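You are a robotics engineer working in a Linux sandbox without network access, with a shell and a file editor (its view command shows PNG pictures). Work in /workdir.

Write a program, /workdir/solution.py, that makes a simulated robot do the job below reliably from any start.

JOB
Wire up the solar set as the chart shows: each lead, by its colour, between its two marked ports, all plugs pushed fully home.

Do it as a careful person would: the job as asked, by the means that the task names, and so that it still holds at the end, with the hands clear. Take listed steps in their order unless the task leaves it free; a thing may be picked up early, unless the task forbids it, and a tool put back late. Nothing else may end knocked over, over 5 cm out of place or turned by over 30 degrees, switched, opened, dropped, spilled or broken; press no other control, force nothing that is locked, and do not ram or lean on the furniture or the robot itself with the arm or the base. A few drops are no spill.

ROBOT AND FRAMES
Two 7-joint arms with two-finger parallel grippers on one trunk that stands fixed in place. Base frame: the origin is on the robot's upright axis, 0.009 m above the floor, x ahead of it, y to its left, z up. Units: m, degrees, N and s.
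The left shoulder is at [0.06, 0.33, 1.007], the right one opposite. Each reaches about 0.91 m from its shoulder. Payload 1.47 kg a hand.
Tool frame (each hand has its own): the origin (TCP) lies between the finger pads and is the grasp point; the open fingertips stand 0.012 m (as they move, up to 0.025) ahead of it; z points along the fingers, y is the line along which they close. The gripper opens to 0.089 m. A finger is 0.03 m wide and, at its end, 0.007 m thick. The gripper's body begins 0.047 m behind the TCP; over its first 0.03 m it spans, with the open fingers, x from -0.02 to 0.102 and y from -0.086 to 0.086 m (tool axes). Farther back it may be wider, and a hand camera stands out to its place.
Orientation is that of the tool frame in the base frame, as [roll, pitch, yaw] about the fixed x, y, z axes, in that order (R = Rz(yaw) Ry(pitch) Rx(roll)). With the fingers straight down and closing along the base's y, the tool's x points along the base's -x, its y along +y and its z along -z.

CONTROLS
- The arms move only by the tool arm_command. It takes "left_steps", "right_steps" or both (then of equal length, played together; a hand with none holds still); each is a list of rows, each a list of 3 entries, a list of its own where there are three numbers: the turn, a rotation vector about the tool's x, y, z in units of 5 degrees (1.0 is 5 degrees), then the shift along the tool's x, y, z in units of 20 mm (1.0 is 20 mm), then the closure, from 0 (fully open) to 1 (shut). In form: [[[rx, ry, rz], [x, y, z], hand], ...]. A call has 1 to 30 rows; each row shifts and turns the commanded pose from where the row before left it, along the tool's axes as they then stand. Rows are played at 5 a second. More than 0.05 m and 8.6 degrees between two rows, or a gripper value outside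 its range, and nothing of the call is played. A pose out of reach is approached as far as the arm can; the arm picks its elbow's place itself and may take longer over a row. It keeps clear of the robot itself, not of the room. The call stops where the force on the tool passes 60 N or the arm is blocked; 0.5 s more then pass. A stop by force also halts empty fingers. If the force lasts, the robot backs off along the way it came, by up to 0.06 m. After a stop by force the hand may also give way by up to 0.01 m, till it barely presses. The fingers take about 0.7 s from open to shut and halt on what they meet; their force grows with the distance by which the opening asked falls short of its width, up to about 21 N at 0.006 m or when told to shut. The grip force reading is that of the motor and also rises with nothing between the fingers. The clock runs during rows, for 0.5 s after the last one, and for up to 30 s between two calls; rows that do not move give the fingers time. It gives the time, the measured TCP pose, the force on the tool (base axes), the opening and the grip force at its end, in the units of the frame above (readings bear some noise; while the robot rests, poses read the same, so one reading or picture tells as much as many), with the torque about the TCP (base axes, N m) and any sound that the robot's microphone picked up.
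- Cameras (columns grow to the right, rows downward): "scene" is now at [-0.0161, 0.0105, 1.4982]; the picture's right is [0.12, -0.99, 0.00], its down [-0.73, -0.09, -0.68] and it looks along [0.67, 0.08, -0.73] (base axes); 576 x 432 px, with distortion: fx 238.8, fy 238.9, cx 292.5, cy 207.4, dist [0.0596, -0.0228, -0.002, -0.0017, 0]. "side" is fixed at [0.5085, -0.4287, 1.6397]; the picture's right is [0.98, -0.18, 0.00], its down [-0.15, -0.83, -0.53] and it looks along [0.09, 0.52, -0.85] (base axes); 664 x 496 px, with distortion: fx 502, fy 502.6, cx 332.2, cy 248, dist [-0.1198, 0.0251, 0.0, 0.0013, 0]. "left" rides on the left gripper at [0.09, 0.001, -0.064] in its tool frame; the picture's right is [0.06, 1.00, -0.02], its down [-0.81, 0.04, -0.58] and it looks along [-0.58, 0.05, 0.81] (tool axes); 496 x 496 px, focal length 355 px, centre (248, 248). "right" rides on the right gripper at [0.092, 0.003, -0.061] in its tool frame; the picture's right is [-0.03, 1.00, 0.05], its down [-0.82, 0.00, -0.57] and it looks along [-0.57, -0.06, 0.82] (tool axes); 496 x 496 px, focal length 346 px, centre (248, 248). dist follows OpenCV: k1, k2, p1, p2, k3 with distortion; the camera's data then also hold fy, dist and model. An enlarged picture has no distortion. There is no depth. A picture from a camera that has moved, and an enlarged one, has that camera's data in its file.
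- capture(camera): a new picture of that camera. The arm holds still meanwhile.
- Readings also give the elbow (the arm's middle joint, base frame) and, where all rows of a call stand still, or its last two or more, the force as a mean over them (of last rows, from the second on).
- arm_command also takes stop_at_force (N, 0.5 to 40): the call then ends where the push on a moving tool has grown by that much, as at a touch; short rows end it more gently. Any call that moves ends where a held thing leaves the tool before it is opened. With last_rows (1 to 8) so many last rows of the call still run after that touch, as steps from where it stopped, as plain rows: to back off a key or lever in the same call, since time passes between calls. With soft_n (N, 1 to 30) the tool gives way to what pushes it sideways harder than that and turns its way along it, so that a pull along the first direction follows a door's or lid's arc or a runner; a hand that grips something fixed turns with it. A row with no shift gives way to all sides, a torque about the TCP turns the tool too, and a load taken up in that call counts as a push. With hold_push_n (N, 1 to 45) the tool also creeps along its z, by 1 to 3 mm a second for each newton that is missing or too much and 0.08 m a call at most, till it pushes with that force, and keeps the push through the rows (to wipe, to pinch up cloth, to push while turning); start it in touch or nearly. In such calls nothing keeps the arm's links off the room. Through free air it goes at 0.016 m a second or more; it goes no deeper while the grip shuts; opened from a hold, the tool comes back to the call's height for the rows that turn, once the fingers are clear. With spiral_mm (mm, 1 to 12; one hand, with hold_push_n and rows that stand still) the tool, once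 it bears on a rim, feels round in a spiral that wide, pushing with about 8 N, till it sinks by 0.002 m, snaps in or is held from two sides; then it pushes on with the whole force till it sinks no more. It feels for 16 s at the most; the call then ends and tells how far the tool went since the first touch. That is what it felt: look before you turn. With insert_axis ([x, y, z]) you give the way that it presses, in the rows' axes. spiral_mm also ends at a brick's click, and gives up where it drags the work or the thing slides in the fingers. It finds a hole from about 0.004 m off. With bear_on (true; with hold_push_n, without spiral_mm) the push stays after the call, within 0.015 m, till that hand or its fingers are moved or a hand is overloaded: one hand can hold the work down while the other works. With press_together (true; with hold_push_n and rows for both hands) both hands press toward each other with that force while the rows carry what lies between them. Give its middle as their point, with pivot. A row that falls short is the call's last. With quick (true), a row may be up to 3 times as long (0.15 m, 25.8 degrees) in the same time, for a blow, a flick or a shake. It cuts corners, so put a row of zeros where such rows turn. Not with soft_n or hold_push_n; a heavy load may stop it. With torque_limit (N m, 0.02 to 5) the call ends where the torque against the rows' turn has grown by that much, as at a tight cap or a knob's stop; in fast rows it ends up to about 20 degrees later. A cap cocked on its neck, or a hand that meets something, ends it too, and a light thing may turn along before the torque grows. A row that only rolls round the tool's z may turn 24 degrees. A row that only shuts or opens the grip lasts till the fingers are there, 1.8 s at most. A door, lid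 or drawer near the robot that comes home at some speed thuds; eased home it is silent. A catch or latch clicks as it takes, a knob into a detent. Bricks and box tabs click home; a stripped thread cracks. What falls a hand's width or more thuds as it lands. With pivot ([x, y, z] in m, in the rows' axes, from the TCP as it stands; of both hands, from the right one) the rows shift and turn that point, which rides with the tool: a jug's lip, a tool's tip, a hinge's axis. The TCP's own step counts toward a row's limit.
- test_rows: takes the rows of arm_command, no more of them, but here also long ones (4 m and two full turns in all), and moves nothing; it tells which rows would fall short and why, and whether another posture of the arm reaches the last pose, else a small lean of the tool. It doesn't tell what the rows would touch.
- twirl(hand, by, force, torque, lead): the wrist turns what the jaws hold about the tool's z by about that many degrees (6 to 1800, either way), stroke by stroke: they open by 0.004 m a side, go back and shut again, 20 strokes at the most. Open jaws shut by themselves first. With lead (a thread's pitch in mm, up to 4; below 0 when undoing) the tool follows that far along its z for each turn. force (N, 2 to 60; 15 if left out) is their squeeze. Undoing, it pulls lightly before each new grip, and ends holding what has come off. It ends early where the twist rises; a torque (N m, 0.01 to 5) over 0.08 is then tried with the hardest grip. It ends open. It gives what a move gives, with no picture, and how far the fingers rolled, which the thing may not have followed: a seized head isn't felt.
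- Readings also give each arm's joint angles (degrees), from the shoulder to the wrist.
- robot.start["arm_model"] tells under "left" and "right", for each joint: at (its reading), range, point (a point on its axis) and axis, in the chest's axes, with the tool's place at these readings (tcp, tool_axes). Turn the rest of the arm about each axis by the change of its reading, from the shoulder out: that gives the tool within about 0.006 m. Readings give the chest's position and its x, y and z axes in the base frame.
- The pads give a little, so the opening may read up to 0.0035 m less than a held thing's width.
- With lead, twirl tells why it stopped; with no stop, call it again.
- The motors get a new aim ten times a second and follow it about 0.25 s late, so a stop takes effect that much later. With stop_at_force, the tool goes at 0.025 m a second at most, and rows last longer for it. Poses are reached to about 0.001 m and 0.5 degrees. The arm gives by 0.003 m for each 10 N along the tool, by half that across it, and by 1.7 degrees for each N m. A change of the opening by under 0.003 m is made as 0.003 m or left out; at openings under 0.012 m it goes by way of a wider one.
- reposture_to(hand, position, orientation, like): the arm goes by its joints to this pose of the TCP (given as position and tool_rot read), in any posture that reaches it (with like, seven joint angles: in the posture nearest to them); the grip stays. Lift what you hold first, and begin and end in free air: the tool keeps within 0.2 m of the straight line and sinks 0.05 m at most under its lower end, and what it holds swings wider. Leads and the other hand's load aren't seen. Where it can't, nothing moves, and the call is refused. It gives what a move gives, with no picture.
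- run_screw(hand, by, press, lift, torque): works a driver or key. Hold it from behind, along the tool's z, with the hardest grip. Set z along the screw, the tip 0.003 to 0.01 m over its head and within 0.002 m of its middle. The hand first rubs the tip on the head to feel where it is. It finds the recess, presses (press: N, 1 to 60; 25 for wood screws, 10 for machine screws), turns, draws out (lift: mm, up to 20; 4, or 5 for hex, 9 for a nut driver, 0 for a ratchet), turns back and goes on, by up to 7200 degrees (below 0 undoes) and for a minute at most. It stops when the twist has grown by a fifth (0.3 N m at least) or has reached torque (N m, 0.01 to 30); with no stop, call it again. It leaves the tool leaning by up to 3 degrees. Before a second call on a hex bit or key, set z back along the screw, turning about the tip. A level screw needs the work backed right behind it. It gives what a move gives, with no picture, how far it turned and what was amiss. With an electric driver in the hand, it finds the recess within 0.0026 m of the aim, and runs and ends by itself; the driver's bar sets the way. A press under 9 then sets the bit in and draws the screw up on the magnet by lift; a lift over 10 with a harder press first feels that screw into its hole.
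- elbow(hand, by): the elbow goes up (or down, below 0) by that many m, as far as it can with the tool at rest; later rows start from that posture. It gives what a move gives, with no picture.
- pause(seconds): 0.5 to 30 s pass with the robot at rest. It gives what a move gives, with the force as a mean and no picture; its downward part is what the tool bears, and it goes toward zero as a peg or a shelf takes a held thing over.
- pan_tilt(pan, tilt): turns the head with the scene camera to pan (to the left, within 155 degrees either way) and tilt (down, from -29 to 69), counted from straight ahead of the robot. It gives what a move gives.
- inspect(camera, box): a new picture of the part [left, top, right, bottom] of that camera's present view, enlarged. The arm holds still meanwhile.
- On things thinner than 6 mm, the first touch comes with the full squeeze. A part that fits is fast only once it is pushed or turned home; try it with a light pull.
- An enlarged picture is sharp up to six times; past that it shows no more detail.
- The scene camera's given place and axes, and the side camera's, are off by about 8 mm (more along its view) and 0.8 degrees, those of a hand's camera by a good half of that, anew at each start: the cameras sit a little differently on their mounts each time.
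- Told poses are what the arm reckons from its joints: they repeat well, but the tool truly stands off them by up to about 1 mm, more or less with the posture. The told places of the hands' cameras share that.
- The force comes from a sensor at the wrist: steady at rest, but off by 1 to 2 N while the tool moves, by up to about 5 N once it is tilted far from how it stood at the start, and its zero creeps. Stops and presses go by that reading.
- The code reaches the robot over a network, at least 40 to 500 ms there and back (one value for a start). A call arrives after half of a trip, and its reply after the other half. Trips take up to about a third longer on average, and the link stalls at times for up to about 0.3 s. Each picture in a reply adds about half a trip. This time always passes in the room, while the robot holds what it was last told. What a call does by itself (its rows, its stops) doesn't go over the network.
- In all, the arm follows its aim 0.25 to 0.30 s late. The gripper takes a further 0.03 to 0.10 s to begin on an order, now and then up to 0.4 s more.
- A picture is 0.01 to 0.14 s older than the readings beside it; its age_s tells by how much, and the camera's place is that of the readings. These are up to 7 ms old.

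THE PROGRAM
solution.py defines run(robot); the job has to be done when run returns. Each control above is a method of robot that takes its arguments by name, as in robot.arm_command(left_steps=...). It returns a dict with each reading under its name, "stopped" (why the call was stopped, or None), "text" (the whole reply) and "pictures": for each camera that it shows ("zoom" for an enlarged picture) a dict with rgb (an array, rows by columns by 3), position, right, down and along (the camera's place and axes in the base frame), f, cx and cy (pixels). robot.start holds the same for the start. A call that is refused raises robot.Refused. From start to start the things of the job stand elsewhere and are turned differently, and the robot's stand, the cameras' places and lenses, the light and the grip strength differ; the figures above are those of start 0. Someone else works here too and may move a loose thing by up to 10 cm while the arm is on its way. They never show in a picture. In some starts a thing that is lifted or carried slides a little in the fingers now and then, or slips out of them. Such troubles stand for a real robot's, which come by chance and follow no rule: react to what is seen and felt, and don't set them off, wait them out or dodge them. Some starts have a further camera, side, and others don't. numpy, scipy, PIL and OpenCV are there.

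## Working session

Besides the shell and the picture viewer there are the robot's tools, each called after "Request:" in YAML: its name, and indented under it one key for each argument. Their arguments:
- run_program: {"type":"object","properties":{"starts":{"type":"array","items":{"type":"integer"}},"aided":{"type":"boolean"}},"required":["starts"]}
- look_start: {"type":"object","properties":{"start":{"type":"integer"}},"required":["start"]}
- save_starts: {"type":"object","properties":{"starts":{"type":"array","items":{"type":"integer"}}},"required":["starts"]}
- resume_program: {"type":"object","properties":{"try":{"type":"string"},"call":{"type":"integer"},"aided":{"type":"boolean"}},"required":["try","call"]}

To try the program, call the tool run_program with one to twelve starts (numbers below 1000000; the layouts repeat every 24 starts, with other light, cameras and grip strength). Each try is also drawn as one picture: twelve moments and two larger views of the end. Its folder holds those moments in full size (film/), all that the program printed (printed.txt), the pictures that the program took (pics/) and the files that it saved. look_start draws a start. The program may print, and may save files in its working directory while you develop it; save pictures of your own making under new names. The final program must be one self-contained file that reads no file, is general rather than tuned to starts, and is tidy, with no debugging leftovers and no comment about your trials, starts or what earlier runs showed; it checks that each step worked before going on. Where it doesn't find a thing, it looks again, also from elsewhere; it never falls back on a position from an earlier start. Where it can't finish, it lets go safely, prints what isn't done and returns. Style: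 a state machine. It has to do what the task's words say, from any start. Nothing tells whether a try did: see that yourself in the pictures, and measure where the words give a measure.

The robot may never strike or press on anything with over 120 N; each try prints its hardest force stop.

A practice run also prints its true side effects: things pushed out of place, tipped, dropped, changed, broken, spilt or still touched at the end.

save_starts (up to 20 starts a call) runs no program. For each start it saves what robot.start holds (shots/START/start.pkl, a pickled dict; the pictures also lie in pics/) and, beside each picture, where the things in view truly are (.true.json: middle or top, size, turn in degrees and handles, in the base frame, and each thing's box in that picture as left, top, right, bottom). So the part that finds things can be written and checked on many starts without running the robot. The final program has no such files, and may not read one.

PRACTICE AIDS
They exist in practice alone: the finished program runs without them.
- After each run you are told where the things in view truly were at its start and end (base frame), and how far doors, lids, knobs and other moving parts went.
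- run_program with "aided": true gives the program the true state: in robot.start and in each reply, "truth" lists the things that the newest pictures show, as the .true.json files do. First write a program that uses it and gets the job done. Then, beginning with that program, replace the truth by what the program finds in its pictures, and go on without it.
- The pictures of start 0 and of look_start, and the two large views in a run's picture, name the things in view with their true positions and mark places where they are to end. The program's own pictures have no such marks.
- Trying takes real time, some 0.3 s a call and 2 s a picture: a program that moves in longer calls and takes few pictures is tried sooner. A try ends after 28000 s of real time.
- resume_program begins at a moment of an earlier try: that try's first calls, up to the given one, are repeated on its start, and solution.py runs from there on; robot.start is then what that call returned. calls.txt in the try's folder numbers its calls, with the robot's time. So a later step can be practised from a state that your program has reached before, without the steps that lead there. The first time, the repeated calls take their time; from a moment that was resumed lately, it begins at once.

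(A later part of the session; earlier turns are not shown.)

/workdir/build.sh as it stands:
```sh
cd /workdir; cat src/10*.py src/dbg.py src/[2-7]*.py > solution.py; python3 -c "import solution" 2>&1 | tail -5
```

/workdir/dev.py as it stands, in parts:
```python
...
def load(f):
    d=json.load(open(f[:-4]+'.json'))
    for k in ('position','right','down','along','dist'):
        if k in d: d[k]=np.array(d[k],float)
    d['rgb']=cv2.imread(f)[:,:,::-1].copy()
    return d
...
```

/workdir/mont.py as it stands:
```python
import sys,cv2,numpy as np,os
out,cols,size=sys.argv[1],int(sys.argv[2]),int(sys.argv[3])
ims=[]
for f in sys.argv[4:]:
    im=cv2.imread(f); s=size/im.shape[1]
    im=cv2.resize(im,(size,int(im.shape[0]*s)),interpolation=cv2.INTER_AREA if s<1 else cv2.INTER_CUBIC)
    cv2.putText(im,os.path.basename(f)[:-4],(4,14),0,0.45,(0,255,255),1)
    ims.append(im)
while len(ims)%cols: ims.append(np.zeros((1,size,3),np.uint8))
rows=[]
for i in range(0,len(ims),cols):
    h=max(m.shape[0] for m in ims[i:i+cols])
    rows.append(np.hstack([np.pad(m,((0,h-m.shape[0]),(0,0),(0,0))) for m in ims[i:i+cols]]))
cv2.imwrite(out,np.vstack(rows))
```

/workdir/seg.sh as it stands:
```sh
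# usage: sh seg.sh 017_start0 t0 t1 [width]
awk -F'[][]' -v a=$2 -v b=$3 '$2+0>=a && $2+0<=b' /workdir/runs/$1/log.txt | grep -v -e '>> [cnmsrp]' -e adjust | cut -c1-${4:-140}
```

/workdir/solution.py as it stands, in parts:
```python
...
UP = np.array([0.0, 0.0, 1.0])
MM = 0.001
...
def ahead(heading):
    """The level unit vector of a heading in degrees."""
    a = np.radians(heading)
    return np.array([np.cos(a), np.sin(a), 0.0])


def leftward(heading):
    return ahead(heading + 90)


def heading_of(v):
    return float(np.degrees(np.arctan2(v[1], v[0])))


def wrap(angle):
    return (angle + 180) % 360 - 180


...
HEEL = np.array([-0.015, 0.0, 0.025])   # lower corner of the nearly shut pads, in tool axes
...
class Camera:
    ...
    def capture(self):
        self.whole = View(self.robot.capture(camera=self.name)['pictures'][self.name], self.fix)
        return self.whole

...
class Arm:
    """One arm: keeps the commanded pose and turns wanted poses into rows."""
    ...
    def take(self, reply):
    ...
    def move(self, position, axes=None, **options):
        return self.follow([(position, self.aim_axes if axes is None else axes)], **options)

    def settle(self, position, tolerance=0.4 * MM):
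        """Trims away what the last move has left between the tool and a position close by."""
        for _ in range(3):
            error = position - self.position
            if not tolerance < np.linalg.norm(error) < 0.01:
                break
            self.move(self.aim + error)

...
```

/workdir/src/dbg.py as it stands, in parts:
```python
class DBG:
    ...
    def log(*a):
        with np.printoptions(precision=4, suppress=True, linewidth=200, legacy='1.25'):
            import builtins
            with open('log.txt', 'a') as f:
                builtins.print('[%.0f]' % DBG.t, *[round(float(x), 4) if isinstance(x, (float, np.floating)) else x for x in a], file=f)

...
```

```bash
cd /workdir && sed -n 300,600p src/70*
```

```text
        if not arm.follow(way, stop_at_force=7):
            raise Setback(f'the {colour} lead did not come along')
        arm.move(goal, stop_at_force=3)
        self.let_go(arm, grip.opening)
        self.crowded.clear()
        self.failures = [failure for failure in self.failures if failure.dragged or failure.port is not errand.port]
        self.failures.append(errand)    # should the lead spring back to this place, another way is better
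        return self.survey

    def look_at_plug(self, axes):
        """A close view of the errand's plug, and the plug as it lies now."""
        arm, plug = self.errand.arm, self.errand.plug
        aside = tool_axes(heading_of(plug.middle - arm.kinematics.shoulder), 15)
        for pose in ((axes, 0.23), (aside, 0.32)):
            view = self.bench.look_down(arm, plug.colour, plug.middle, *pose)
            near = [found for found in view.plugs(plug.colour) if level_distance(found.middle, plug.middle) < 0.03]
            DBG.near(self, view, near)  # DBG
            if near:
                return view, near[0]
        raise Setback(f'the {plug.colour} plug is no longer where it was seen')

    def let_go(self, arm, opening):
        """Opens the fingers and draws them up from among the cords, shaking off any that clings to them."""
        arm.set_opening(opening)
        start, axes = arm.aim, arm.aim_axes
        clear = start + (UP - axes[:, 2]) * 0.015
        if self.bench.clearance(clear, axes, opening) < min(self.bench.clearance(start, axes, opening), 3 * MM):
            clear = start + UP * 0.025
        for side in (0, 0.02, -0.02):
            low = clear + leftward(self.bench.heading) * side - ahead(self.bench.heading) * abs(side)
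            high = at_height(low - ahead(self.bench.heading) * 0.01, max(low[2], self.bench.table + 0.13))
            if arm.follow([(low, axes), (high, axes)], stop_at_force=9):
                return
            arm.set_opening(0.035)

    # ------------------------------------------------------------ plugging in

    def measure_port(self):
        arm, port, partner = self.errand.arm, self.errand.port, self.partner(self.errand.port)
        self.bench.measure(arm, port)
        if partner.kind != port.kind and not partner.filled:    # the plug may turn out to be the one for that port
            with contextlib.suppress(Setback):
                self.bench.measure(arm, partner)
        return self.take_plug

    def carrying_way(self, grip, port):
        """From a grip up, out from the devices and over the other plugs to a stand before the port."""
        stand = socket_pose(self.bench, port, 0.04, 0.02)
        start = grip.position - ahead(heading_of(grip.axes[:, 0])) * DRAW_BACK * grip.crossed
        lifted = at_height(start, stand[0][2])
        clear = lifted - ahead(self.bench.heading) * max(0.085 - self.bench.out_of(lifted), 0)
        return [(start + UP * HEEL_GAP, grip.axes), (lifted, grip.axes), (clear, grip.axes), stand]

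    def take_plug(self):
        bench, errand, arm = self.bench, self.errand, self.errand.arm
        view, plug = self.look_at_plug(errand.grip.axes)
        errand.plug = plug
        grip = plug_grip(bench, view, arm, plug, errand.port)
        if not grip or grip.crowd > CROWDED:
            DBG.log('crowd', grip and grip.crowd)  # DBG
            if grip:
                self.crowded.add(errand.port)
                errand.port.attempts -= 1
                DBG.log('SETBACK no room')  # DBG
                return self.survey
            self.failures.append(errand)
            raise Setback(f'the {arm.name} hand cannot get at the {plug.colour} plug')
        errand.grip = grip
        way = self.carrying_way(grip, errand.port)
        table = self.lower_onto(grip, way + [socket_pose(bench, errand.port, -0.015)],
                                (2.2 if len(bench.touches) > 1 else 4.5) * MM)
        error = self.seat_in_fingers(table)
        if grip.crossed:
            self.draw_back()
            if not (errand.port.springy or self.view.sheet.read(self.view.hanging, plug.middle)[0] > 0.5):
                errand.port.springy = True
                arm.set_opening(grip.opening)       # a plug that lay on a cord sinks level
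                error = self.seat_in_fingers(table)
                errand.port.springy = False
        DBG.log('width', arm.width, plug.width, plug.length, plug.score, arm.force, grip.cost, grip.crowd, grip.crossed)  # DBG
        DBG.inhand(self, 'shut')  # DBG
        self.check_hold(error)
        bench.touches.append(table)
        bench.update_row()
        return self.carry_plug

    def draw_back(self):
        """Slides the plug between the fingers back from under another lead, or off it."""
        grip, arm = self.errand.grip, self.errand.arm
        goal = arm.aim - ahead(heading_of(grip.axes[:, 0])) * DRAW_BACK
        arm.move(arm.aim + UP * 1.5 * MM)
        if not arm.move(goal + UP * 1.5 * MM, stop_at_force=8):
            raise Setback(f'the {self.errand.port.colour} plug is caught')
        arm.move(goal)

    def seat_in_fingers(self, table):
        """Grips the plug on the table, anew if need be; gives how much too far it sticks out of the fingers."""
        grip, arm = self.errand.grip, self.errand.arm
        error = self.shut_on_plug(table)
        for _ in range(2):
            if abs(error) > 2 * MM:
                arm.set_opening(grip.opening)
                arm.move(arm.aim + ahead(heading_of(grip.axes[:, 0])) * error, stride=2 * MM, stop_at_force=10)
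                error = self.shut_on_plug(table)
        return error

    def shut_on_plug(self, table):
        """Shuts the fingers on the plug on the table; gives how much too far it sticks out of them."""
        errand, arm, partner = self.errand, self.errand.arm, self.partner(self.errand.port)
        arm.set_opening(0)
        if plug_kind(partner.colour, arm.width) != errand.port.kind and not partner.filled:
            errand.port = partner if arm in partner.as_seen_by else errand.port
        self.check_width()
        shoulder = arm.position + arm.axes @ HEEL + ahead(heading_of(arm.axes[:, 2])) * SHOULDER_LEAD
        errand.shoulder = arm.axes.T @ (at_height(shoulder, table + PLUG_SIZES[errand.port.kind][1] / 2) - arm.position)
        return self.sight_shoulder()

    def sight_shoulder(self):
        """Looks by how much the held plug sticks out of the fingers farther than it should."""
        errand, arm = self.errand, self.errand.arm
        heading, shoulder = heading_of(arm.axes[:, 2]), arm.position + arm.axes @ errand.shoulder
        shift = shoulder_shift(arm.camera.enlarge_about(shoulder, 0.025), errand.port.colour, shoulder, heading)
        errand.shoulder = errand.shoulder + arm.axes.T @ ahead(heading) * shift
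        DBG.log('hold', shift * 1000, arm.width)  # DBG
        return (arm.axes @ (errand.shoulder - HEEL)) @ ahead(heading) - SHOULDER_LEAD

    def check_width(self):
        port, width = self.errand.port, self.errand.arm.width
        if abs(width / PLUG_SIZES[port.kind][0] - 1) > 0.15 or plug_kind(port.colour, width) != port.kind:
            DBG.log('bad width', width)  # DBG
            raise Setback(f'the fingers are not shut on the {port.colour} plug alone')

    def check_hold(self, error=None):
        """The fingers have to hold the right plug alone, and it has to stand clear of their toes."""
        self.check_width()
        if not -3 * MM < (self.sight_shoulder() if error is None else error) < 4 * MM:
            raise Setback(f'the {self.errand.port.colour} plug does not sit well in the fingers')

    def carry_plug(self):
        errand, arm = self.errand, self.errand.arm
        arm.move(arm.aim + UP * 4 * MM)
        if not arm.follow(self.carrying_way(errand.grip, errand.port)[1:], stop_at_force=8):
            raise Setback(f'the {errand.port.colour} plug did not come along')
        DBG.inhand(self, 'carried')  # DBG
        self.check_hold()
        return self.push_plug

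    def push_plug(self):
        """Pushes the held plug home; where its tip meets the rim, it tries again a little to one side."""
        bench, errand, arm, port = self.bench, self.errand, self.errand.arm, self.errand.port
        inward, axes, tip = ahead(bench.heading), tool_axes(bench.heading, TILT), PLUG_SIZES[port.kind][2]

        def gap(position):
            return (port.as_seen_by[arm] - position - axes @ errand.shoulder) @ inward

        def enough(force):
            outside, toe_on_face = gap(arm.position) > tip - 2.3 * MM, gap(arm.position) < -3 * MM
            return force > (most_on_rim if outside else 25 if toe_on_face else HARDEST_PUSH)

        for left, up, most_on_rim in ((0, 1, 19), (0, 3.5, 19), (3, 1, 19), (-3, 1, 19), (0, -2, 19), (0, 1, 35)):
            before = (port.as_seen_by[arm] - axes @ errand.shoulder - inward * (tip + 3 * MM)
                      + (leftward(bench.heading) * left + UP * up) * MM)
            arm.follow([(at_height(before - inward * 3 * MM, arm.aim[2]), axes), (before, axes)], 0.006)
            arm.settle(before)
            DBG.begin(port, gap)  # DBG
            reached = arm.push(inward, enough)
            DBG.log('pushed', gap(reached) * 1000, arm.heard)  # DBG
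            if not arm.heard_snap():
                self.sight_shoulder()
            if arm.heard_snap() or gap(reached) < tip - 3.5 * MM:
                port.filled, port.plugged_by, port.plug_length = True, arm, errand.plug.length
                self.crowded.clear()
                self.let_go(arm, arm.width + 0.01)
                DBG.inhand(self, 'left')  # DBG
                return self.check_plug
            arm.move(before - inward * 3 * MM, stride=2 * MM)
            self.check_hold()
        del port.as_seen_by[arm]
        bench.sightings[arm] = [sighting for sighting in bench.sightings[arm] if sighting[0] is not port]
        raise Setback(f'the {port.colour} plug did not go into {port}')

    # ------------------------------------------------------------ seeing that the plugs are home

    def next_check(self):
        self.errand = None
        if not self.to_check:
            return self.survey
        port = self.to_check.pop()
        port.plugged_by.heard.clear()
        self.errand = Errand(port, Grip(port.plugged_by, *socket_pose(self.bench, port), 0.026))
        return self.check_plug

    def check_plug(self):
        """Looks from above how far the plug in a port stands off the device's face."""
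        bench, errand, arm, port = self.bench, self.errand, self.errand.arm, self.errand.port
        self.checked.add(port)
        snapped = arm.heard_snap()
        port.home = port.home or snapped
        rear = Plug(port.colour, port.as_seen_by[arm] - ahead(bench.heading) * port.plug_length, bench.heading)
        view = bench.look_down(arm, port.colour, rear.middle, tool_axes(bench.heading, TILT))
        DBG.near(self, view, [])  # DBG
        body = view.area([port.colour], rear.middle, rear.heading, range(-2, 14), range(-4, 5))
        gap = errand.gap = view.body_end(rear, -1, -3 * MM, 8 * MM)
        port.filled = snapped and body > 60 or not bench.shows_empty(arm, port)
        DBG.log('gap', port, port.filled, body, gap * 1000, snapped)  # DBG
        seen = port.filled and (body > 60 or port.colour == 'black')
        if snapped or errand.presses:
            port.home = seen and gap < (2.5 if snapped else 1.2) * MM
            port.plug_length += gap * port.home
        else:
            port.home = port.home and seen and gap < (1.2 if any(a.heard_pop for a in bench.arms) else 2.5) * MM
        bench.update_row()
        if port.home or not port.filled:
            return self.next_check
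        return self.press_plug if errand.presses < 2 else self.pull_plug

    def reach_around(self, position, axes):
        """Brings the open fingers down around a plug that is in its port, and shuts them."""
        arm, port = self.errand.arm, self.errand.port
        if not (self.bench.fly(arm, position + UP * 0.03, axes, 0.026, [(position, axes)])
                and arm.move(position, stop_at_force=5)):
            raise Setback(f'the fingers cannot get at the plug in {port}')
        arm.settle(position)
        arm.set_opening(0)
        DBG.log('boot', arm.width, arm.force)  # DBG
        if arm.width < 2 * MM:
            port.filled = port.home = False
            raise Setback(f'there is no plug in {port}')

    def press_plug(self):
        """Shuts the toes of the fingers on the plug's boot and pushes its body with them."""
        errand, arm, port = self.errand, self.errand.arm, self.errand.port
        inward, axes = ahead(self.bench.heading), tool_axes(self.bench.heading, TILT)
        toe = port.as_seen_by[arm] - inward * (port.plug_length + errand.gap + 2.5 * MM)
        self.reach_around(toe - axes @ TOE, axes)
        DBG.begin(port, lambda p: (toe - axes @ TOE - p) @ inward)  # DBG
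        arm.push(inward, lambda force: force > HARDEST_PUSH)
        DBG.log('pressed', (arm.position + arm.axes @ TOE - toe) * 1000, arm.heard)  # DBG
        self.let_go(arm, 0.022)
        errand.presses += 1
        return self.check_plug

    def pull_plug(self):
        """Takes hold of a plug that will not go home, to lay it down and begin afresh."""
        port = self.errand.port
        if port.attempts < MOST_ATTEMPTS:
            self.reach_around(*socket_pose(self.bench, port, self.errand.gap))
            port.filled = False
            self.bench.update_row()
        raise Setback(f'the {port.colour} plug does not go home in {port}')

    # ------------------------------------------------------------ setbacks and the end

    def lay_down(self, errand):
        """Puts what the fingers hold on the table; from the height of the ports, on a free spot close by."""
        bench, arm = self.bench, errand.arm
        heel, axes = arm.aim + arm.aim_axes @ HEEL, arm.aim_axes
        if heel[2] > bench.table + 0.025:
            heading = heading_of(axes[:, 0])
            spots = [bench.spot(bench.left_of(heel) + left, out)
                     for left in (0, 0.03, -0.03, 0.06, -0.06) for out in (0.06, 0.09, 0.12)]
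            spot = min(spots, key=lambda spot: 8 * level_distance(spot, heel) + resting_cost(
                bench, self.view, Plug(errand.port.colour, spot + ahead(heading) * 0.012, heading), errand.port))
            arm.move(arm.aim - ahead(bench.heading) * max(0.06 - bench.out_of(heel), 0), stop_at_force=30)
            high = max(arm.aim[2], bench.table + 0.085)
            arm.follow([(at_height(arm.aim, high), axes), (at_height(spot - axes @ HEEL, high), axes)], stop_at_force=8)
        arm.move(at_height(arm.aim, bench.table - (axes @ HEEL)[2] + 2 * MM), stop_at_force=5)

    def recover(self):
        """Lays down whatever the hand holds and takes the hand away."""
        errand, arm = self.errand, self.errand.arm
        self.errand = None
        if errand.hold is not None:
            self.failures.append(errand)
        if arm.closure == 1 and arm.width > MM:
            self.lay_down(errand)
        if arm.aim[2] < self.bench.table + 0.1:
            self.let_go(arm, max(arm.width + 0.01 * (arm.closure == 1), 0.02))
        return self.next_check

    def finish(self):
        for port in self.bench.ports:
            if not port.home:
                print(f'Not done: the {port.colour} lead is not home in {port}.')
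        for arm in self.bench.arms:
            self.bench.park(arm)
        DBG.end(self)  # DBG


def run(robot):
    Wiring(robot).run()
```

```bash
cd /workdir && cat exp/peek.py; ls runs/022_start43 runs/024_start39; python3 mont.py /tmp/m.png 4 450 runs/022_start43/peek.png runs/023_start44/peek.png runs/024_start39/peek.png runs/025_start39/peek.png; cat tale.py; cat rep.sh; cat pics.py
```

```text
def run(robot):
    import pickle
    out = {}
    for name in ('left', 'right'):
        p = np.array(robot.start[name + '_position'])
        if p[2] > 1.0: continue
        R = Rotation.from_euler('xyz', robot.start[name + '_tool_rot'], degrees=True).as_matrix()
        r = robot.capture(camera=name); T = r['truth']; T = T if isinstance(T, list) else T['things']
        h = heading_of(R[:, 2]); heel = p + R @ HEEL
        t = min((t for t in T if 'plug' in t['name']), key=lambda t: np.linalg.norm(t['centre'] - heel))
        d = np.array(t['centre']) - heel
        print(name, (np.array([d @ ahead(h), d @ leftward(h), d[2]]) * 1000).round(1), 'yaw %.0f' % wrap(t['yaw'] + 90 - h), t['tilt'], t['size'])
        ims = []
        for cam, rad in ((name, 0.035), ('scene', 0.03)):
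            v = View(robot.capture(camera=cam)['pictures'][cam]); c = v.project(np.array(t['centre'])); s = max(rad * v.focal[0] / np.linalg.norm(v.origin - heel), 40)
            im = robot.inspect(camera=cam, box=[int(x) for x in (c[0] - s, c[1] - s, c[0] + s, c[1] + s)])['pictures']['zoom']['rgb']
            ims.append(cv2.resize(np.asarray(im), (330, 330), interpolation=cv2.INTER_AREA))
        cv2.imwrite('peek.png', np.vstack(ims)[..., ::-1])
runs/022_start43:
calls.txt
film
film.png
peek.png
pics
printed.txt
solution.py

runs/024_start39:
calls.txt
film
film.png
peek.png
pics
printed.txt
solution.py
# usage: tale.py 020 : one compact line of errands per start
import sys,re,glob
for r in sorted(glob.glob('/workdir/runs/%s*'%sys.argv[1])):
    out=[];n=-1
    for l in open(r+'/log.txt'):
        if '] pic ' in l: n+=1
        m=re.search(r">> (take|drag)_\w+ \('(.*?)'",l)
        if m: w=m[2].split(); out.append('%d%s%s'%(n,m[1][0].upper() if m[1]=='take' else 'd',(w[1] if w[-1]=='POWER' else w[-1]).lower()[:3]+('2' if w[-2:]==['FAN','POWER'] else '')))
        m=re.search(r'\] drag (\w+) (\w+) (\w+)',l)
        if m: out[-1]+='.'+('P' if m[2]=='True' else m[1][:3])+'^'*(m[3]=='True')
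        m=re.search(r'SETBACK (.*)',l)
        if m:
            k=[v for k,v in {'no room':'room','no longer':'gone','cannot be taken':'lost','come down':'down','come along':'along','alone':'width','sit well':'sit','caught':'caught','missed':'missed','follow':'way','not go into':'into','not go home':'home'}.items() if k in m[1]]
            out.append('!'+(k[0] if k else m[1][:40]))
        if '] pushed' in l and 'snap' not in l: out.append('rim')
        if '] pressed' in l: out.append('PRESS')
        if 'MSG' in l: out.append('{'+re.search(r"\['(.*?)'",l)[1][-60:][:28]+'}' if 'heard' in l else '{slip}' if 'left the tool' in l else '{msg}')
        if '>> look_again' in l: out.append('LOOK')
    t=' '.join(out).replace(' !','!'); t=re.sub(r'( \{msg\})+',' {m}',t); t=re.sub(r'(?: rim){2,}',lambda m:' rim%d'%(len(m[0])//4),t); print(r.split('_start')[1]+':',t)
# usage: sh rep.sh 015  -> compact report
for r in /workdir/runs/$1_start*; do echo "== $(basename $r) $(grep END $r/log.txt | tr -d ',' ) drags $(grep -c '>> drag' $r/log.txt) presses $(grep -c pressed $r/log.txt)"; grep -e SETBACK -e STOP -e MSG $r/log.txt | cut -c1-${2:-130} | head -${3:-12}; done
# usage: python3 pics.py 017_start0 t0 t1 [kind] -> file names of debug pictures between two surveys' times
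import sys,re,glob
r,a,b=sys.argv[1],float(sys.argv[2]),float(sys.argv[3]); k=sys.argv[4] if len(sys.argv)>4 else ''
P=[(float(m[1]),int(m[2])) for m in re.finditer(r'\[(\d+)\] pic (\d+)',open(f'/workdir/runs/{r}/log.txt').read())]
lo=max([n for t,n in P if t<=a],default=1); hi=min([n for t,n in P if t>=b],default=999)
print(' '.join(f for f in sorted(glob.glob(f'/workdir/runs/{r}/d*{k}.jpg')) if lo<=int(f.split('/d')[-1][:3])<=hi))
```

View /tmp/m.png

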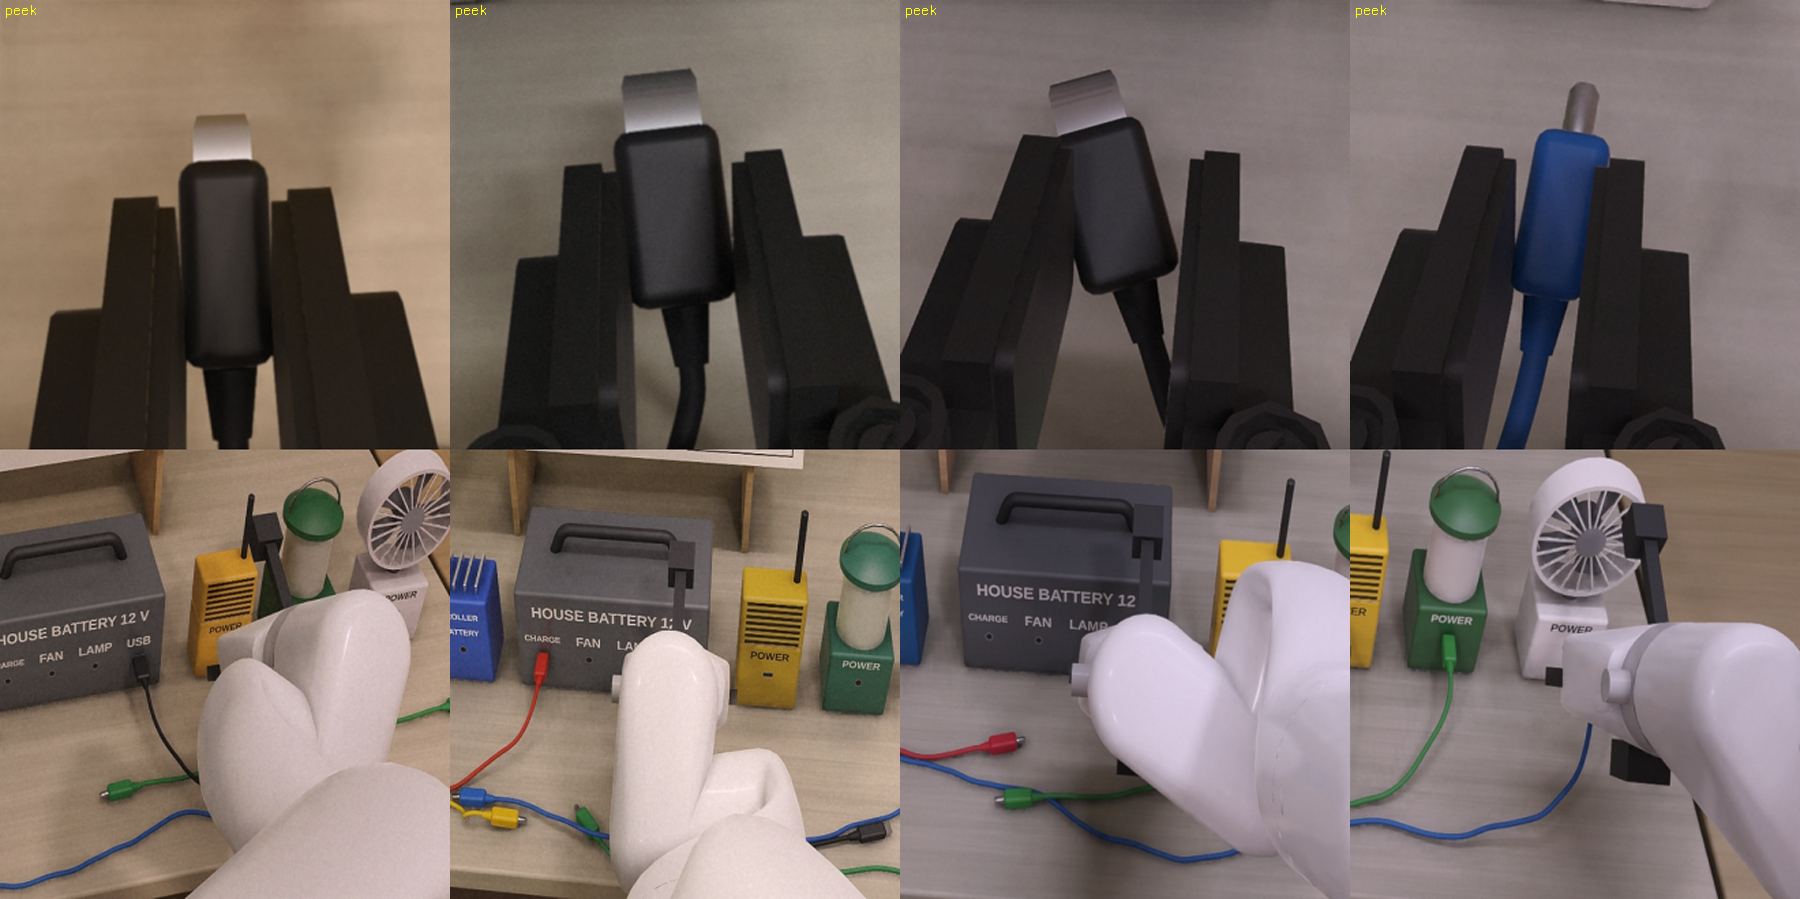

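```bash
cd /workdir && cat > exp/widths.py <<'E'
import re,glob,sys
for r in sorted(glob.glob('runs/02[01]_*')+glob.glob('runs/019_*')):
    out=[]
    for l in open(r+'/log.txt'):
        m=re.search(r">> take_plug \('(.*?)'",l)
        if m: out.append({'k':'A' if 'USB' in m[1] else 'C' if 'RADIO' in m[1] else 'r','w':[],'res':''})
        if not out: continue
        m=re.search(r'\] hold (\S+) (\S+)',l)
        if m: out[-1]['w'].append(float(m[2])*1000)
        m=re.search(r'\] bad width (\S+)',l)
        if m: out[-1]['w'].append(float(m[1])*1000); out[-1]['res']+='W'
        if '] pushed' in l: out[-1]['res']+='+' if 'snap' in l else '-'
    print(r[-11:],' '.join('%s%.1f%s%s'%(o['k'],o['w'][0],'>%.1f'%o['w'][-1] if abs(o['w'][-1]-o['w'][0])>0.35 else '',o['res'].replace('+','') if o['res'] else '?') for o in out if o['w']))
E
python3 exp/widths.py
```

```text
019_start25 r12.3 r12.3 r12.3 r12.3 r12.3 A15.9 r12.3 r12.3 r12.3
019_start27 r12.7 r12.7 r12.7>13.2 r12.7 A17.2 C3.6W r12.7 C13.2 r13.2 r12.7>13.2---- r13.2>12.7
019_start29 A15.9 C13.9 r11.9 r11.9 r11.9 r11.9
019_start31 r12.5 A16.4 C12.0 r12.5 r12.5 r12.5 r12.5 r12.5 r12.5 r12.5? r12.5
019_start33 r11.9 r11.9- r13.0 r11.9 r11.9 r11.9 r12.2 r11.9 A15.8 C13.0
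019_start36 r12.8 r12.8 A16.7 r12.8 r12.8 r12.8 r12.8 r12.8 r12.8 r12.8
020_start25 r12.3 C12.9 r12.3 r12.3 r12.3>2.7W r12.3>2.7W A15.9 r12.3 r12.3 r12.3 r12.3 r12.3>2.4W r12.3>2.7W r12.3
020_start29 A15.7 C13.9 r11.9 r11.9 r11.9 r11.9 r11.9 r11.9 r11.9
020_start36 C13.6 A16.7 r12.8 r12.8-- r12.8 r12.8 r12.8 r12.8 r12.8 r12.8
020_start38 C13.0 r13.0 r13.0 r13.0 r13.0 r13.0 r13.0 A16.9 r13.0? r13.0 r13.0
021_start39 r12.0 A17.5>15.6------ r12.0 A15.6 C12.7 r12.0 r12.0 r12.0>3.2W r14.0------ r12.0------ r12.0------ r12.0------ r12.0 r12.0------ r12.0------ r12.0------ r12.0------ r12.0------ r12.0------ r12.0------ r12.0------ r12.0------ r12.0------ r12.0------ r12.0 r12.0
021_start43 A16.3 C12.6----- C12.6 r12.6 r12.6----- r12.6-- r12.6 r12.6 r12.6 r12.6 r12.6 r12.6
021_start44 r13.2 r16.7W A17.2>16.7----- A16.7----- A16.7---- A16.7--- A16.7 r16.7W r16.7W r16.7W r16.7W r12.8 r12.8 r12.1 C13.6------ C13.6------ C13.6----- C13.6----- C13.6 r12.8 r12.8 r12.8 r12.8
021_start45 C13.2 A16.1 r12.0 r12.0 r12.0>12.4- r12.0 r12.0 r12.0 r12.0 r12.0
021_start46 r12.9 r12.9 r12.9 r13.2 A18.2>16.8---- C12.5>2.6W C12.5 r12.9 r12.9 r12.9 r12.9
021_start47 A16.8 C12.8 r12.8 r12.8 r12.8 r12.8 r12.8 r12.8 r12.8 r12.8
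```

```bash
cd /workdir && cut -c1-150 runs/021_start44/steps.txt | head -52; grep adjust runs/021_start44/log.txt | cut -c1-130
```

```text
[306] BATCHA d: 6.9/4N(0,0) 3.7/4N(-0,-1) 0.6/4N(-1,-1)*
[429] BATUSB a: 7.4/11N(0,0) 7.3/16N(1,-3) 7.0/20N(1,-3)
[446] BATUSB a: 8.2/12N(0,0) 7.7/16N(0,-2) 7.0/21N(-0,-4)
[463] BATUSB a: 7.8/11N(0,0) 6.7/16N(0,-2) 6.3/20N(0,-4)
[479] BATUSB a: 8.3/11N(0,0) 7.6/16N(0,-2) 6.4/20N(0,-3)
[496] BATUSB a: 5.9/6N(0,0) 5.9/14N(0,-0) 4.8/19N(0,-2) 3.7/22N(1,-3) 2.8/26N(1,-4) 1.1/26N(1,-5) -0.9/27N(1,-5) -2.5/29N(1,-5) -2.5/30N(1,-4) -2.5/30
[599] BATUSB a: 8.4/10N(0,0) 8.2/15N(-0,-1) 8.1/20N(-1,-1)
[616] BATUSB a: 8.6/11N(0,0) 8.8/17N(0,-1) 8.2/20N(0,-3)
[633] BATUSB a: 8.8/11N(0,0) 8.7/16N(-0,-2) 8.4/19N(0,-2)
[650] BATUSB a: 8.6/11N(0,0) 8.6/16N(0,-1) 7.9/20N(0,-3)
[666] BATUSB a: 8.8/12N(0,0) 8.3/16N(0,-1) 7.7/18N(0,-2) 7.6/22N(-0,-3)
[740] BATUSB a: 7.9/9N(0,0) 7.6/13N(-1,-1) 7.5/17N(-1,-2) 7.2/22N(-1,-2)
[759] BATUSB a: 9.1/13N(0,0) 8.8/17N(-0,-2) 8.5/21N(0,-4)
[776] BATUSB a: 8.5/11N(0,0) 7.8/15N(-0,-2) 7.7/17N(-1,-3) 7.6/20N(-1,-4)
[796] BATUSB a: 8.4/11N(0,0) 8.0/15N(-0,-1) 7.6/18N(-0,-3) 6.7/22N(-1,-4)
[866] BATUSB a: 8.7/10N(0,0) 8.5/16N(0,-3) 8.2/21N(0,-4)
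[884] BATUSB a: 8.9/13N(0,0) 8.1/17N(0,-2) 8.0/21N(-0,-3)
[901] BATUSB a: 8.8/11N(0,0) 8.0/16N(0,-2) 7.7/19N(-0,-3)
[975] BATUSB a: 6.1/3N(0,0) 3.9/5N(-0,-0) 0.9/5N(-0,-0)*
[1350] CONBAT d: 5.7/2N(0,0) 3.3/4N(0,0) 0.1/5N(-0,-0)*
[1430] CONSOL d: 5.2/3N(0,0) 4.5/8N(-0,-0) 3.0/11N(0,-1) 2.6/17N(-0,-1) 2.7/24N(-0,-1) 2.1/28N(-0,-2) -2.5/21N(-0,-4)*
[1502] PANOUT d: 6.6/5N(0,0) 3.4/3N(-1,-1) 0.9/4N(-2,-1) -1.7/7N(-2,-1)*
[1634] RADPOW c: 6.3/10N(0,0) 6.4/17N(-0,-1) 6.1/22N(-0,-2)
[1649] RADPOW c: 5.9/12N(0,0) 5.9/18N(0,-1) 5.3/22N(0,-2)
[1663] RADPOW c: 6.0/10N(0,0) 5.9/16N(0,-1) 5.0/21N(0,-3)
[1682] RADPOW c: 5.8/10N(0,0) 5.7/17N(-0,-1) 4.7/22N(-1,-3)
[1698] RADPOW c: 5.6/8N(0,0) 5.3/17N(-0,-0) 4.6/21N(-1,-2)
[1716] RADPOW c: 5.0/8N(0,0) 4.9/15N(-0,0) 4.2/20N(-1,-1) 3.3/23N(-1,-3) 2.8/29N(-1,-3) 2.2/29N(-1,-4) 1.9/31N(-1,-3) 1.6/30N(-1,-3) 1.2/30N(-2,-3) 1.
[1798] RADPOW c: 6.1/9N(0,0) 6.1/16N(0,-0) 5.6/21N(-0,-2)
[1815] RADPOW c: 6.4/12N(0,0) 6.2/18N(0,-0) 6.1/23N(-0,-2)
[1832] RADPOW c: 6.2/11N(0,0) 6.0/18N(-0,-1) 5.6/20N(-0,-3)
[1849] RADPOW c: 6.5/11N(0,0) 6.8/17N(0,-1) 5.8/21N(-1,-3)
[1866] RADPOW c: 6.1/9N(0,0) 6.0/15N(-0,-0) 5.4/19N(-1,-2)
[1883] RADPOW c: 5.7/9N(0,0) 5.6/16N(-0,-0) 4.8/19N(-1,-2) 4.3/22N(-1,-3) 4.1/26N(-1,-3) 3.9/27N(-1,-3) 3.1/30N(-2,-4) 2.9/32N(-2,-3) 2.8/31N(-2,-3) 2
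[1972] RADPOW c: 6.9/11N(0,0) 7.0/16N(-0,-2) 6.3/21N(-0,-3)
[1989] RADPOW c: 6.5/11N(0,0) 6.2/16N(-0,-1) 5.8/21N(-1,-2)
[2007] RADPOW c: 5.9/9N(0,0) 5.7/15N(-0,-1) 5.0/19N(0,-2) 4.9/22N(-0,-3)
[2026] RADPOW c: 5.9/7N(0,0) 5.8/13N(-0,-1) 4.9/18N(-1,-2) 4.7/20N(-1,-3)
[2044] RADPOW c: 5.6/10N(0,0) 5.3/15N(-0,-1) 5.1/18N(-1,-2) 4.4/21N(-1,-3)
[2123] RADPOW c: 6.9/12N(0,0) 6.9/17N(-0,-2) 6.6/19N(-1,-3)
[2140] RADPOW c: 6.1/8N(0,0) 6.1/14N(-0,-1) 5.7/18N(-0,-2) 5.5/22N(-1,-3)
[2159] RADPOW c: 5.7/7N(0,0) 5.6/12N(-0,-0) 5.3/17N(-1,-3) 4.8/22N(-1,-4)
[2178] RADPOW c: 5.6/8N(0,0) 5.5/14N(-0,-1) 4.7/18N(-0,-3) 4.5/20N(-0,-3)
[2197] RADPOW c: 5.6/10N(0,0) 5.2/15N(-0,-1) 4.5/19N(-0,-2) 4.3/22N(-1,-3)
[2272] RADPOW c: 3.7/5N(0,0) 1.0/6N(0,-0)*
[2339] LANPOW d: 5.6/3N(0,0) 3.5/4N(-0,0) -0.2/5N(-0,0)*
[2531] BATLAM d: 6.5/4N(0,0) 4.2/4N(-0,-1) 1.0/4N(-1,-0) -0.8/7N(-1,-1)*
[2599] FANPOW d: 5.7/3N(0,0) 3.5/5N(-0,0) -0.3/5N(-0,-0)*
[2740] BATFAN d: 6.2/4N(0,0) 3.5/4N(-0,-0) 0.5/4N(-0,-1)*
[68] adjust right [  0.1  -1.2  -7.9 -17.3  -2.8   3.1] miss 0.11 0.23 POWER [ 0.7472 -0.1018  0.7812]
[76] adjust right [  0.1  -1.2  -7.9 -17.3  -2.9   3.3] miss 0.11 0.24 POWER [ 0.7557 -0.2114  0.7815]
[135] adjust left [ 4.3  2.6 -3.4  3.4  7.   1.6] miss 0.25 0.58 LAMP [0.7261 0.1481 0.7817]
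[145] adjust left [ 4.3  2.7 -3.4  3.6  6.8  2. ] miss 0.22 0.65 OUT [0.6948 0.542  0.7811]
[268] adjust left [ 4.3  2.6 -3.4  3.4  7.   1.6] miss 0.22 0.59 CHARGE [0.7181 0.2512 0.7812]
[384] adjust right [  0.1  -1.2  -7.9 -17.3  -2.8   3.2] miss 0.10 0.23 USB [0.7314 0.0952 0.7814]
[393] adjust right [  0.1  -1.2  -7.9 -17.3  -2.8   3.1] miss 0.09 0.23 POWER [ 0.7373 -0.0021  0.7834]
[555] adjust left [ 4.3  2.6 -3.4  3.5  6.9  1.8] miss 0.20 0.61 USB [0.7309 0.0961 0.7822]
[563] adjust left [ 4.3  2.6 -3.4  3.4  7.   1.5] miss 0.20 0.57 POWER [ 0.737  -0.0009  0.7843]
[1313] adjust left [ 4.3  2.6 -3.4  3.5  6.9  1.8] miss 0.20 0.61 BATTERY [0.711  0.3419 0.7811]
[1389] adjust left [ 4.3  2.6 -3.4  3.5  6.9  1.8] miss 0.18 0.62 SOLAR [0.7064 0.402  0.782 ]
[2638] adjust left [ 4.3  2.6 -3.4  3.4  7.   1.6] miss 0.18 0.59 FAN [0.7225 0.1992 0.7822]
```

```bash
cd /workdir && cat runs/02[2345]*/printed.txt; ls runs/021_start44 | grep -v jpg; cat runs/021_start44/printed.txt | head; sh seg.sh 021_start44 1560 1640 | cut -c1-200; sh seg.sh 021_start44 2200 2280 | cut -c1-200
```

```text
left [11.   0.3  4. ] yaw -0 90 [0.012, 0.009, 0.041]
right [13.   0.1  3.7] yaw 3 90 [0.017, 0.009, 0.046]
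right [12.2  2.9  3.2] yaw 21 90 [0.016, 0.008, 0.043]
right [13.5 -1.   5.7] yaw -5 90 [0.012, 0.011, 0.043]
calls.txt
film
film.png
log.txt
pics
ports.pkl
printed.txt
solution.py
steps.txt
[1560] drag black True True [-0.2595  0.1375  0.006 ] [-0.2595  0.0749  0.006 ] turn 0 skew 0 tilt 0 crowd 142
[1570] touch 3.5826 0.7449 [ 0.8 -0.8  0.6] True
[1573] drag width 0.0136 [ 1.  -0.9 -0.3]
[1591] pic 53
[1591] choose [('blue', 'POWER', 'r', 'T', 18.8), ('blue', 'FAN', 'l', 'T', 20.8), ('blue', 'FAN', 'r', 'T', 22.7), ('green', 'POWER', 'l', 
[1591] >> take_plug ('WEATHER RADIO POWER', 'left')
[1616] touch -0.3 0.741 [ 0.7 -1.4  0.8] True
[1620] hold 0.9869 0.0136
[1620] width 0.0136 0.0131 0.0284 1.0 [ 0.6 -1.5  0.6] 0.0 0.0 False
[1630] hold -0.2405 0.0136
[1639] push [-21.9   3.1   2.6] []
[2203] push [-22.1   4.    0.3] []
[2205] pushed 4.3284 []
[2207] hold -6.1505 0.0136
[2211] hold 1.1837 0.0136
[2211] SETBACK the black plug does not sit well in the fingers
[2230] pic 63
[2230] choose [('blue', 'POWER', 'r', 'T', 17.2), ('blue', 'FAN', 'l', 'T', 20.8), ('blue', 'FAN', 'r', 'T', 22.7), ('green', 'POWER', 'l', 
[2230] >> take_plug ('WEATHER RADIO POWER', 'right')
[2254] touch -0.0124 0.7412 [ 1.4 -0.8  0.1] True
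[2258] hold -0.173 0.0136
[2258] width 0.0136 0.0131 0.0284 1.0 [ 1.7 -0.6 -0.6] 0.0 0.0 False
[2266] hold -0.439 0.0136
[2277] push [-7.2 -2.6  0.7] ['heard: snap']
[2278] pushed 0.1499 ['heard: snap']
```

```bash
cd /workdir && for r in runs/02[01]_*; do python3 - <<E
import pickle,numpy as np
try:
    d=pickle.load(open('$r/ports.pkl','rb'))
    z=np.array([p[2][2] for p in d['ports']]); print('$r'[-11:],((z-np.median(z))*1000).round(1))
except Exception as e: pass
E
done; grep -n -e ' 16[23][0-9]\.' runs/021_start44/calls.txt | head -20 | cut -c1-100; head -3 runs/021_start44/calls.txt
```

```text
020_start25 [ 0.2 -0.   0.1 -0.6  0.1 -0.1 -0.2  1.3  0.  -0.2]
020_start29 [ 0.2 -0.   0.   0.  -0.2  0.  -0.1  5.9 -0.  -0.5]
020_start36 [ 1.8  0.9  0.4  0.2 -0.6 -0.4 -0.2  1.1 -0.9 -0.4]
020_start38 [ 0.4  0.1 -0.   0.1 -0.1  0.  -0.1 -0.2  0.1 -0.2]
021_start39 [ 0.2  0.6  0.3 -0.1  0.   0.2 -4.6 -2.  -9.4  0. ]
021_start43 [ 0.1 -0.5  0.3 -0.   0.2 -0.1  0.2 -0.4  0.  -0.3]
021_start44 [-0.5  0.5 -0.4 -0.4  0.6  0.1  0.2  2.2 -0.4 -0.1]
021_start45 [-0.3 -0.6  0.  -1.2 -0.8  0.3  0.5  3.4  0.4 -0. ]
021_start46 [-0.1 -0.1  0.  -0.3  0.  -0.   0.1 -1.6  0.   0.1]
021_start47 [-0.1 -0.3 -0.6 -0.2  0.2  0.2  0.   0.2 -0.   0.3]
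1050:1050 1620.1 s pause
1051:1051 1620.5 s inspect
1052:1052 1621.8 s arm_command
1053:1053 1628.4 s arm_command
1054:1054 1629.8 s pause
1055:1055 1630.2 s inspect
1056:1056 1633.2 s arm_command
1057:1057 1634.3 s arm_command
1058:1058 1636.4 s arm_command
1059:1059 1637.8 s arm_command
1060:1060 1639.2 s arm_command
1 4.2 s reposture_to
2 8.2 s reposture_to
3 8.6 s capture
```

```bash
cd /workdir; ls exp; grep -l spiral_mm runs/*/solution.py | cut -d/ -f2 | cut -d_ -f1 | uniq | tr '\n' ' '
```

```text
base.py
cal.py
col.py
dark.py
ds.py
e1.py
e2.py
kin.py
lay.py
n2.py
n3.py
n4.py
nv.py
peek.py
plan.py
tv.py
widths.py
014 015 
```

```bash
cd /workdir && sed -n 1056,1066p runs/021_start44/calls.txt; ls runs/021_start44/pics | awk -F_ '$1>1045 && $1<1110' | grep png | tr '\n' ' '
```

```text
1056 1633.2 s arm_command
1057 1634.3 s arm_command
1058 1636.4 s arm_command
1059 1637.8 s arm_command
1060 1639.2 s arm_command
1061 1641.0 s arm_command
1062 1642.4 s pause
1063 1642.8 s inspect
1064 1644.7 s arm_command
1065 1646.1 s pause
1066 1646.5 s inspect
1048_scene.png 1049_zoom.png 1050_zoom.png 1051_zoom.png 1052_zoom.png 1057_zoom.png 1060_scene.png 1061_zoom.png 1062_zoom.png 1063_zoom.png 1064_zoom.png 1070_zoom.png 1085_scene.png 1086_zoom.png 1087_zoom.png 1088_zoom.png 1089_zoom.png 1094_zoom.png 1106_zoom.png 
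```

```bash
cd /workdir && cat > exp/scan.py <<'E'


def run(robot):
    name = min(('left', 'right'), key=lambda n: robot.start[n + '_position'][2])
    arm = Arm.__new__(Arm)
    arm.robot, arm.name, arm.heard, arm.heard_pop, arm.closure = robot, name, [], False, 1.0
    arm.take(robot.pause(seconds=0.5)); arm.aim, arm.aim_axes = arm.position, arm.axes
    h = heading_of(arm.axes[:, 2]); B = np.array([ahead(h), leftward(h), UP]); p0 = arm.position
    def true():
        T = robot.capture(camera=name)['truth']; T = T if isinstance(T, list) else T['things']
        heel = arm.position + arm.axes @ HEEL
        t = min((t for t in T if 'plug' in t['name']), key=lambda t: np.linalg.norm(t['centre'] - heel))
        return '%s %s yaw %.1f %s' % (t['centre'], (B @ (t['centre'] - heel) * 1000).round(1), wrap(t['yaw'] + 90 - h), t['tilt'])
    print(true())
    for up in (3, 2, 1, 0, -1, -2, -3):
        row = []
        for left in (3, 2, 1, 0, -1, -2, -3):
            b = p0 + (B[1] * left + UP * up) * MM
            arm.move(b); arm.settle(b); f0 = arm.force
            arm.move(arm.aim + B[0] * 7 * MM, stride=1.5 * MM)
            row.append('%.1f/%.0f' % ((arm.position - b) @ B[0] * 1000, (f0 - arm.force) @ B[0]))
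            arm.move(b, stride=2 * MM)
        print(up, ' '.join(row), true(), arm.heard)
E
sh build.sh; cat exp/scan.py >> solution.py
```

```text
(no output)
```

Request:
resume_program:
  try: "021_start44"
  call: 1057
  aided: true

```text
start 44: the program ran to its end; ended at 2014 s after 286 calls; force stops 0; side effects: black lead b is still touched; picture: runs/026_start44/film.png
truly, at the start (base frame, m): yellow lead middle [0.577, 0.388, 0.747]; yellow plug middle [0.588, 0.532, 0.749], turned -4.0 degrees; yellow plug middle [0.565, 0.255, 0.75], turned -169.0 degrees; red lead middle [0.618, 0.421, 0.744]; red plug middle [0.668, 0.548, 0.747], turned -23.0 degrees; red plug middle [0.644, 0.287, 0.747], turned -154.0 degrees; blue lead middle [0.624, 0.052, 0.744]; blue plug middle [0.602, 0.315, 0.747], turned 44.0 degrees; blue plug middle [0.703, -0.208, 0.747], turned -148.0 degrees; green lead middle [0.568, -0.019, 0.744]; green plug middle [0.576, 0.169, 0.747], turned -44.0 degrees; green plug middle [0.573, -0.218, 0.747], turned 167.0 degrees; black lead middle [0.684, 0.007, 0.745]; black plug middle [0.635, 0.141, 0.746], turned 56.0 degrees; black plug middle [0.722, -0.137, 0.746], turned -166.0 degrees
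truly, at the end (base frame, m): yellow lead middle [0.618, 0.468, 0.771]; yellow plug middle [0.683, 0.54, 0.781], turned -84.0 degrees; yellow plug middle [0.69, 0.4, 0.781], turned -86.0 degrees; red lead middle [0.624, 0.295, 0.768]; red plug middle [0.698, 0.34, 0.78], turned -85.0 degrees; red plug middle [0.706, 0.248, 0.781], turned -86.0 degrees; blue lead middle [0.6, 0.019, 0.746]; blue plug middle [0.581, 0.294, 0.747], turned 4.0 degrees; blue plug middle [0.717, -0.231, 0.747], turned -137.0 degrees; green lead middle [0.555, -0.022, 0.744]; green plug middle [0.576, 0.17, 0.747], turned -41.0 degrees; green plug middle [0.574, -0.222, 0.747], turned -180.0 degrees; black lead middle [0.644, 0.054, 0.75]; black plug middle [0.703, 0.162, 0.746], turned -42.0 degrees; black plug middle [0.716, -0.006, 0.785], turned -85.0 degrees
[0.715, -0.003, 0.784] [13.1 -0.6  3.2] yaw -0.8 90
3 0.6/15 1.0/14 1.5/13 1.5/11 2.3/11 2.6/12 2.8/12 [0.713, -0.006, 0.791] [11.4 -0.2  7.6] yaw 0.2 110 []
2 3.0/10 3.0/10 3.0/10 3.1/10 2.9/11 3.2/11 3.6/11 [0.715, -0.006, 0.791] [11.7  0.   8.3] yaw 0.2 112 []
1 3.6/10 3.4/8 3.5/8 3.3/8 3.6/9 3.5/9 3.2/8 [0.715, -0.006, 0.79] [11.3 -0.5  8.5] yaw 0.2 112 []
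0 3.6/10 3.5/10 3.6/8 3.5/8 3.6/7 3.4/10 3.7/8 [0.715, -0.005, 0.788] [11.3  0.1  7.8] yaw 0.2 113 []
-1 3.4/8 3.4/8 3.6/8 3.6/8 3.7/9 4.0/8 3.9/8 [0.715, -0.005, 0.787] [11.2  0.2  7.9] yaw 0.2 114 []
-2 3.8/10 3.9/8 3.8/10 4.0/8 4.0/8 4.0/8 4.1/8 [0.715, -0.006, 0.787] [10.4 -0.1  8.5] yaw 0.2 114 []
-3 4.1/8 4.1/7 4.0/9 4.0/10 4.2/8 4.1/8 4.2/8 [0.716, -0.006, 0.785] [10.7  0.3  8. ] yaw 0.2 115 []
```

```bash
cd /workdir && cat > exp/first.py <<'E'
import re,glob,sys,cv2,numpy as np
im=np.full((420,1500,3),255,np.uint8)
for r in sorted(sum([glob.glob('runs/%s_*'%k) for k in sys.argv[1:]],[])):
    last=None
    for l in open(r+'/steps.txt'):
        m=re.match(r'\[(\d+)\] (\w+) (\w):(.*)',l)
        if not m: continue
        P=[(float(a),float(b)) for a,b in re.findall(r'(\S+)/(\S+)N',m[4])]
        first=last is None or last[0]!=m[2] or int(m[1])-last[1]>45; last=(m[2],int(m[1]))
        if not first and '*' not in l: continue
        k='dac'.index(m[3]); Q=np.int32([(k*500+(11-g)*33,400-f*10) for g,f in P])
        col=(0,160,0) if '*' in l else (0,0,255)
        cv2.polylines(im,[Q],False,col,1); cv2.circle(im,tuple(map(int,Q[0])),3,col,-1)
for k in range(3):
    for g in range(-2,11,2): cv2.putText(im,str(g),(k*500+(11-g)*33-5,416),0,0.45,(0,0,0))
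for f in range(10,40,10): cv2.putText(im,str(f),(0,404-f*10),0,0.45,(0,0,0))
cv2.imwrite('/tmp/m.png',im)
E
python3 exp/first.py 018 019 020 021
```

```text
(no output)
```

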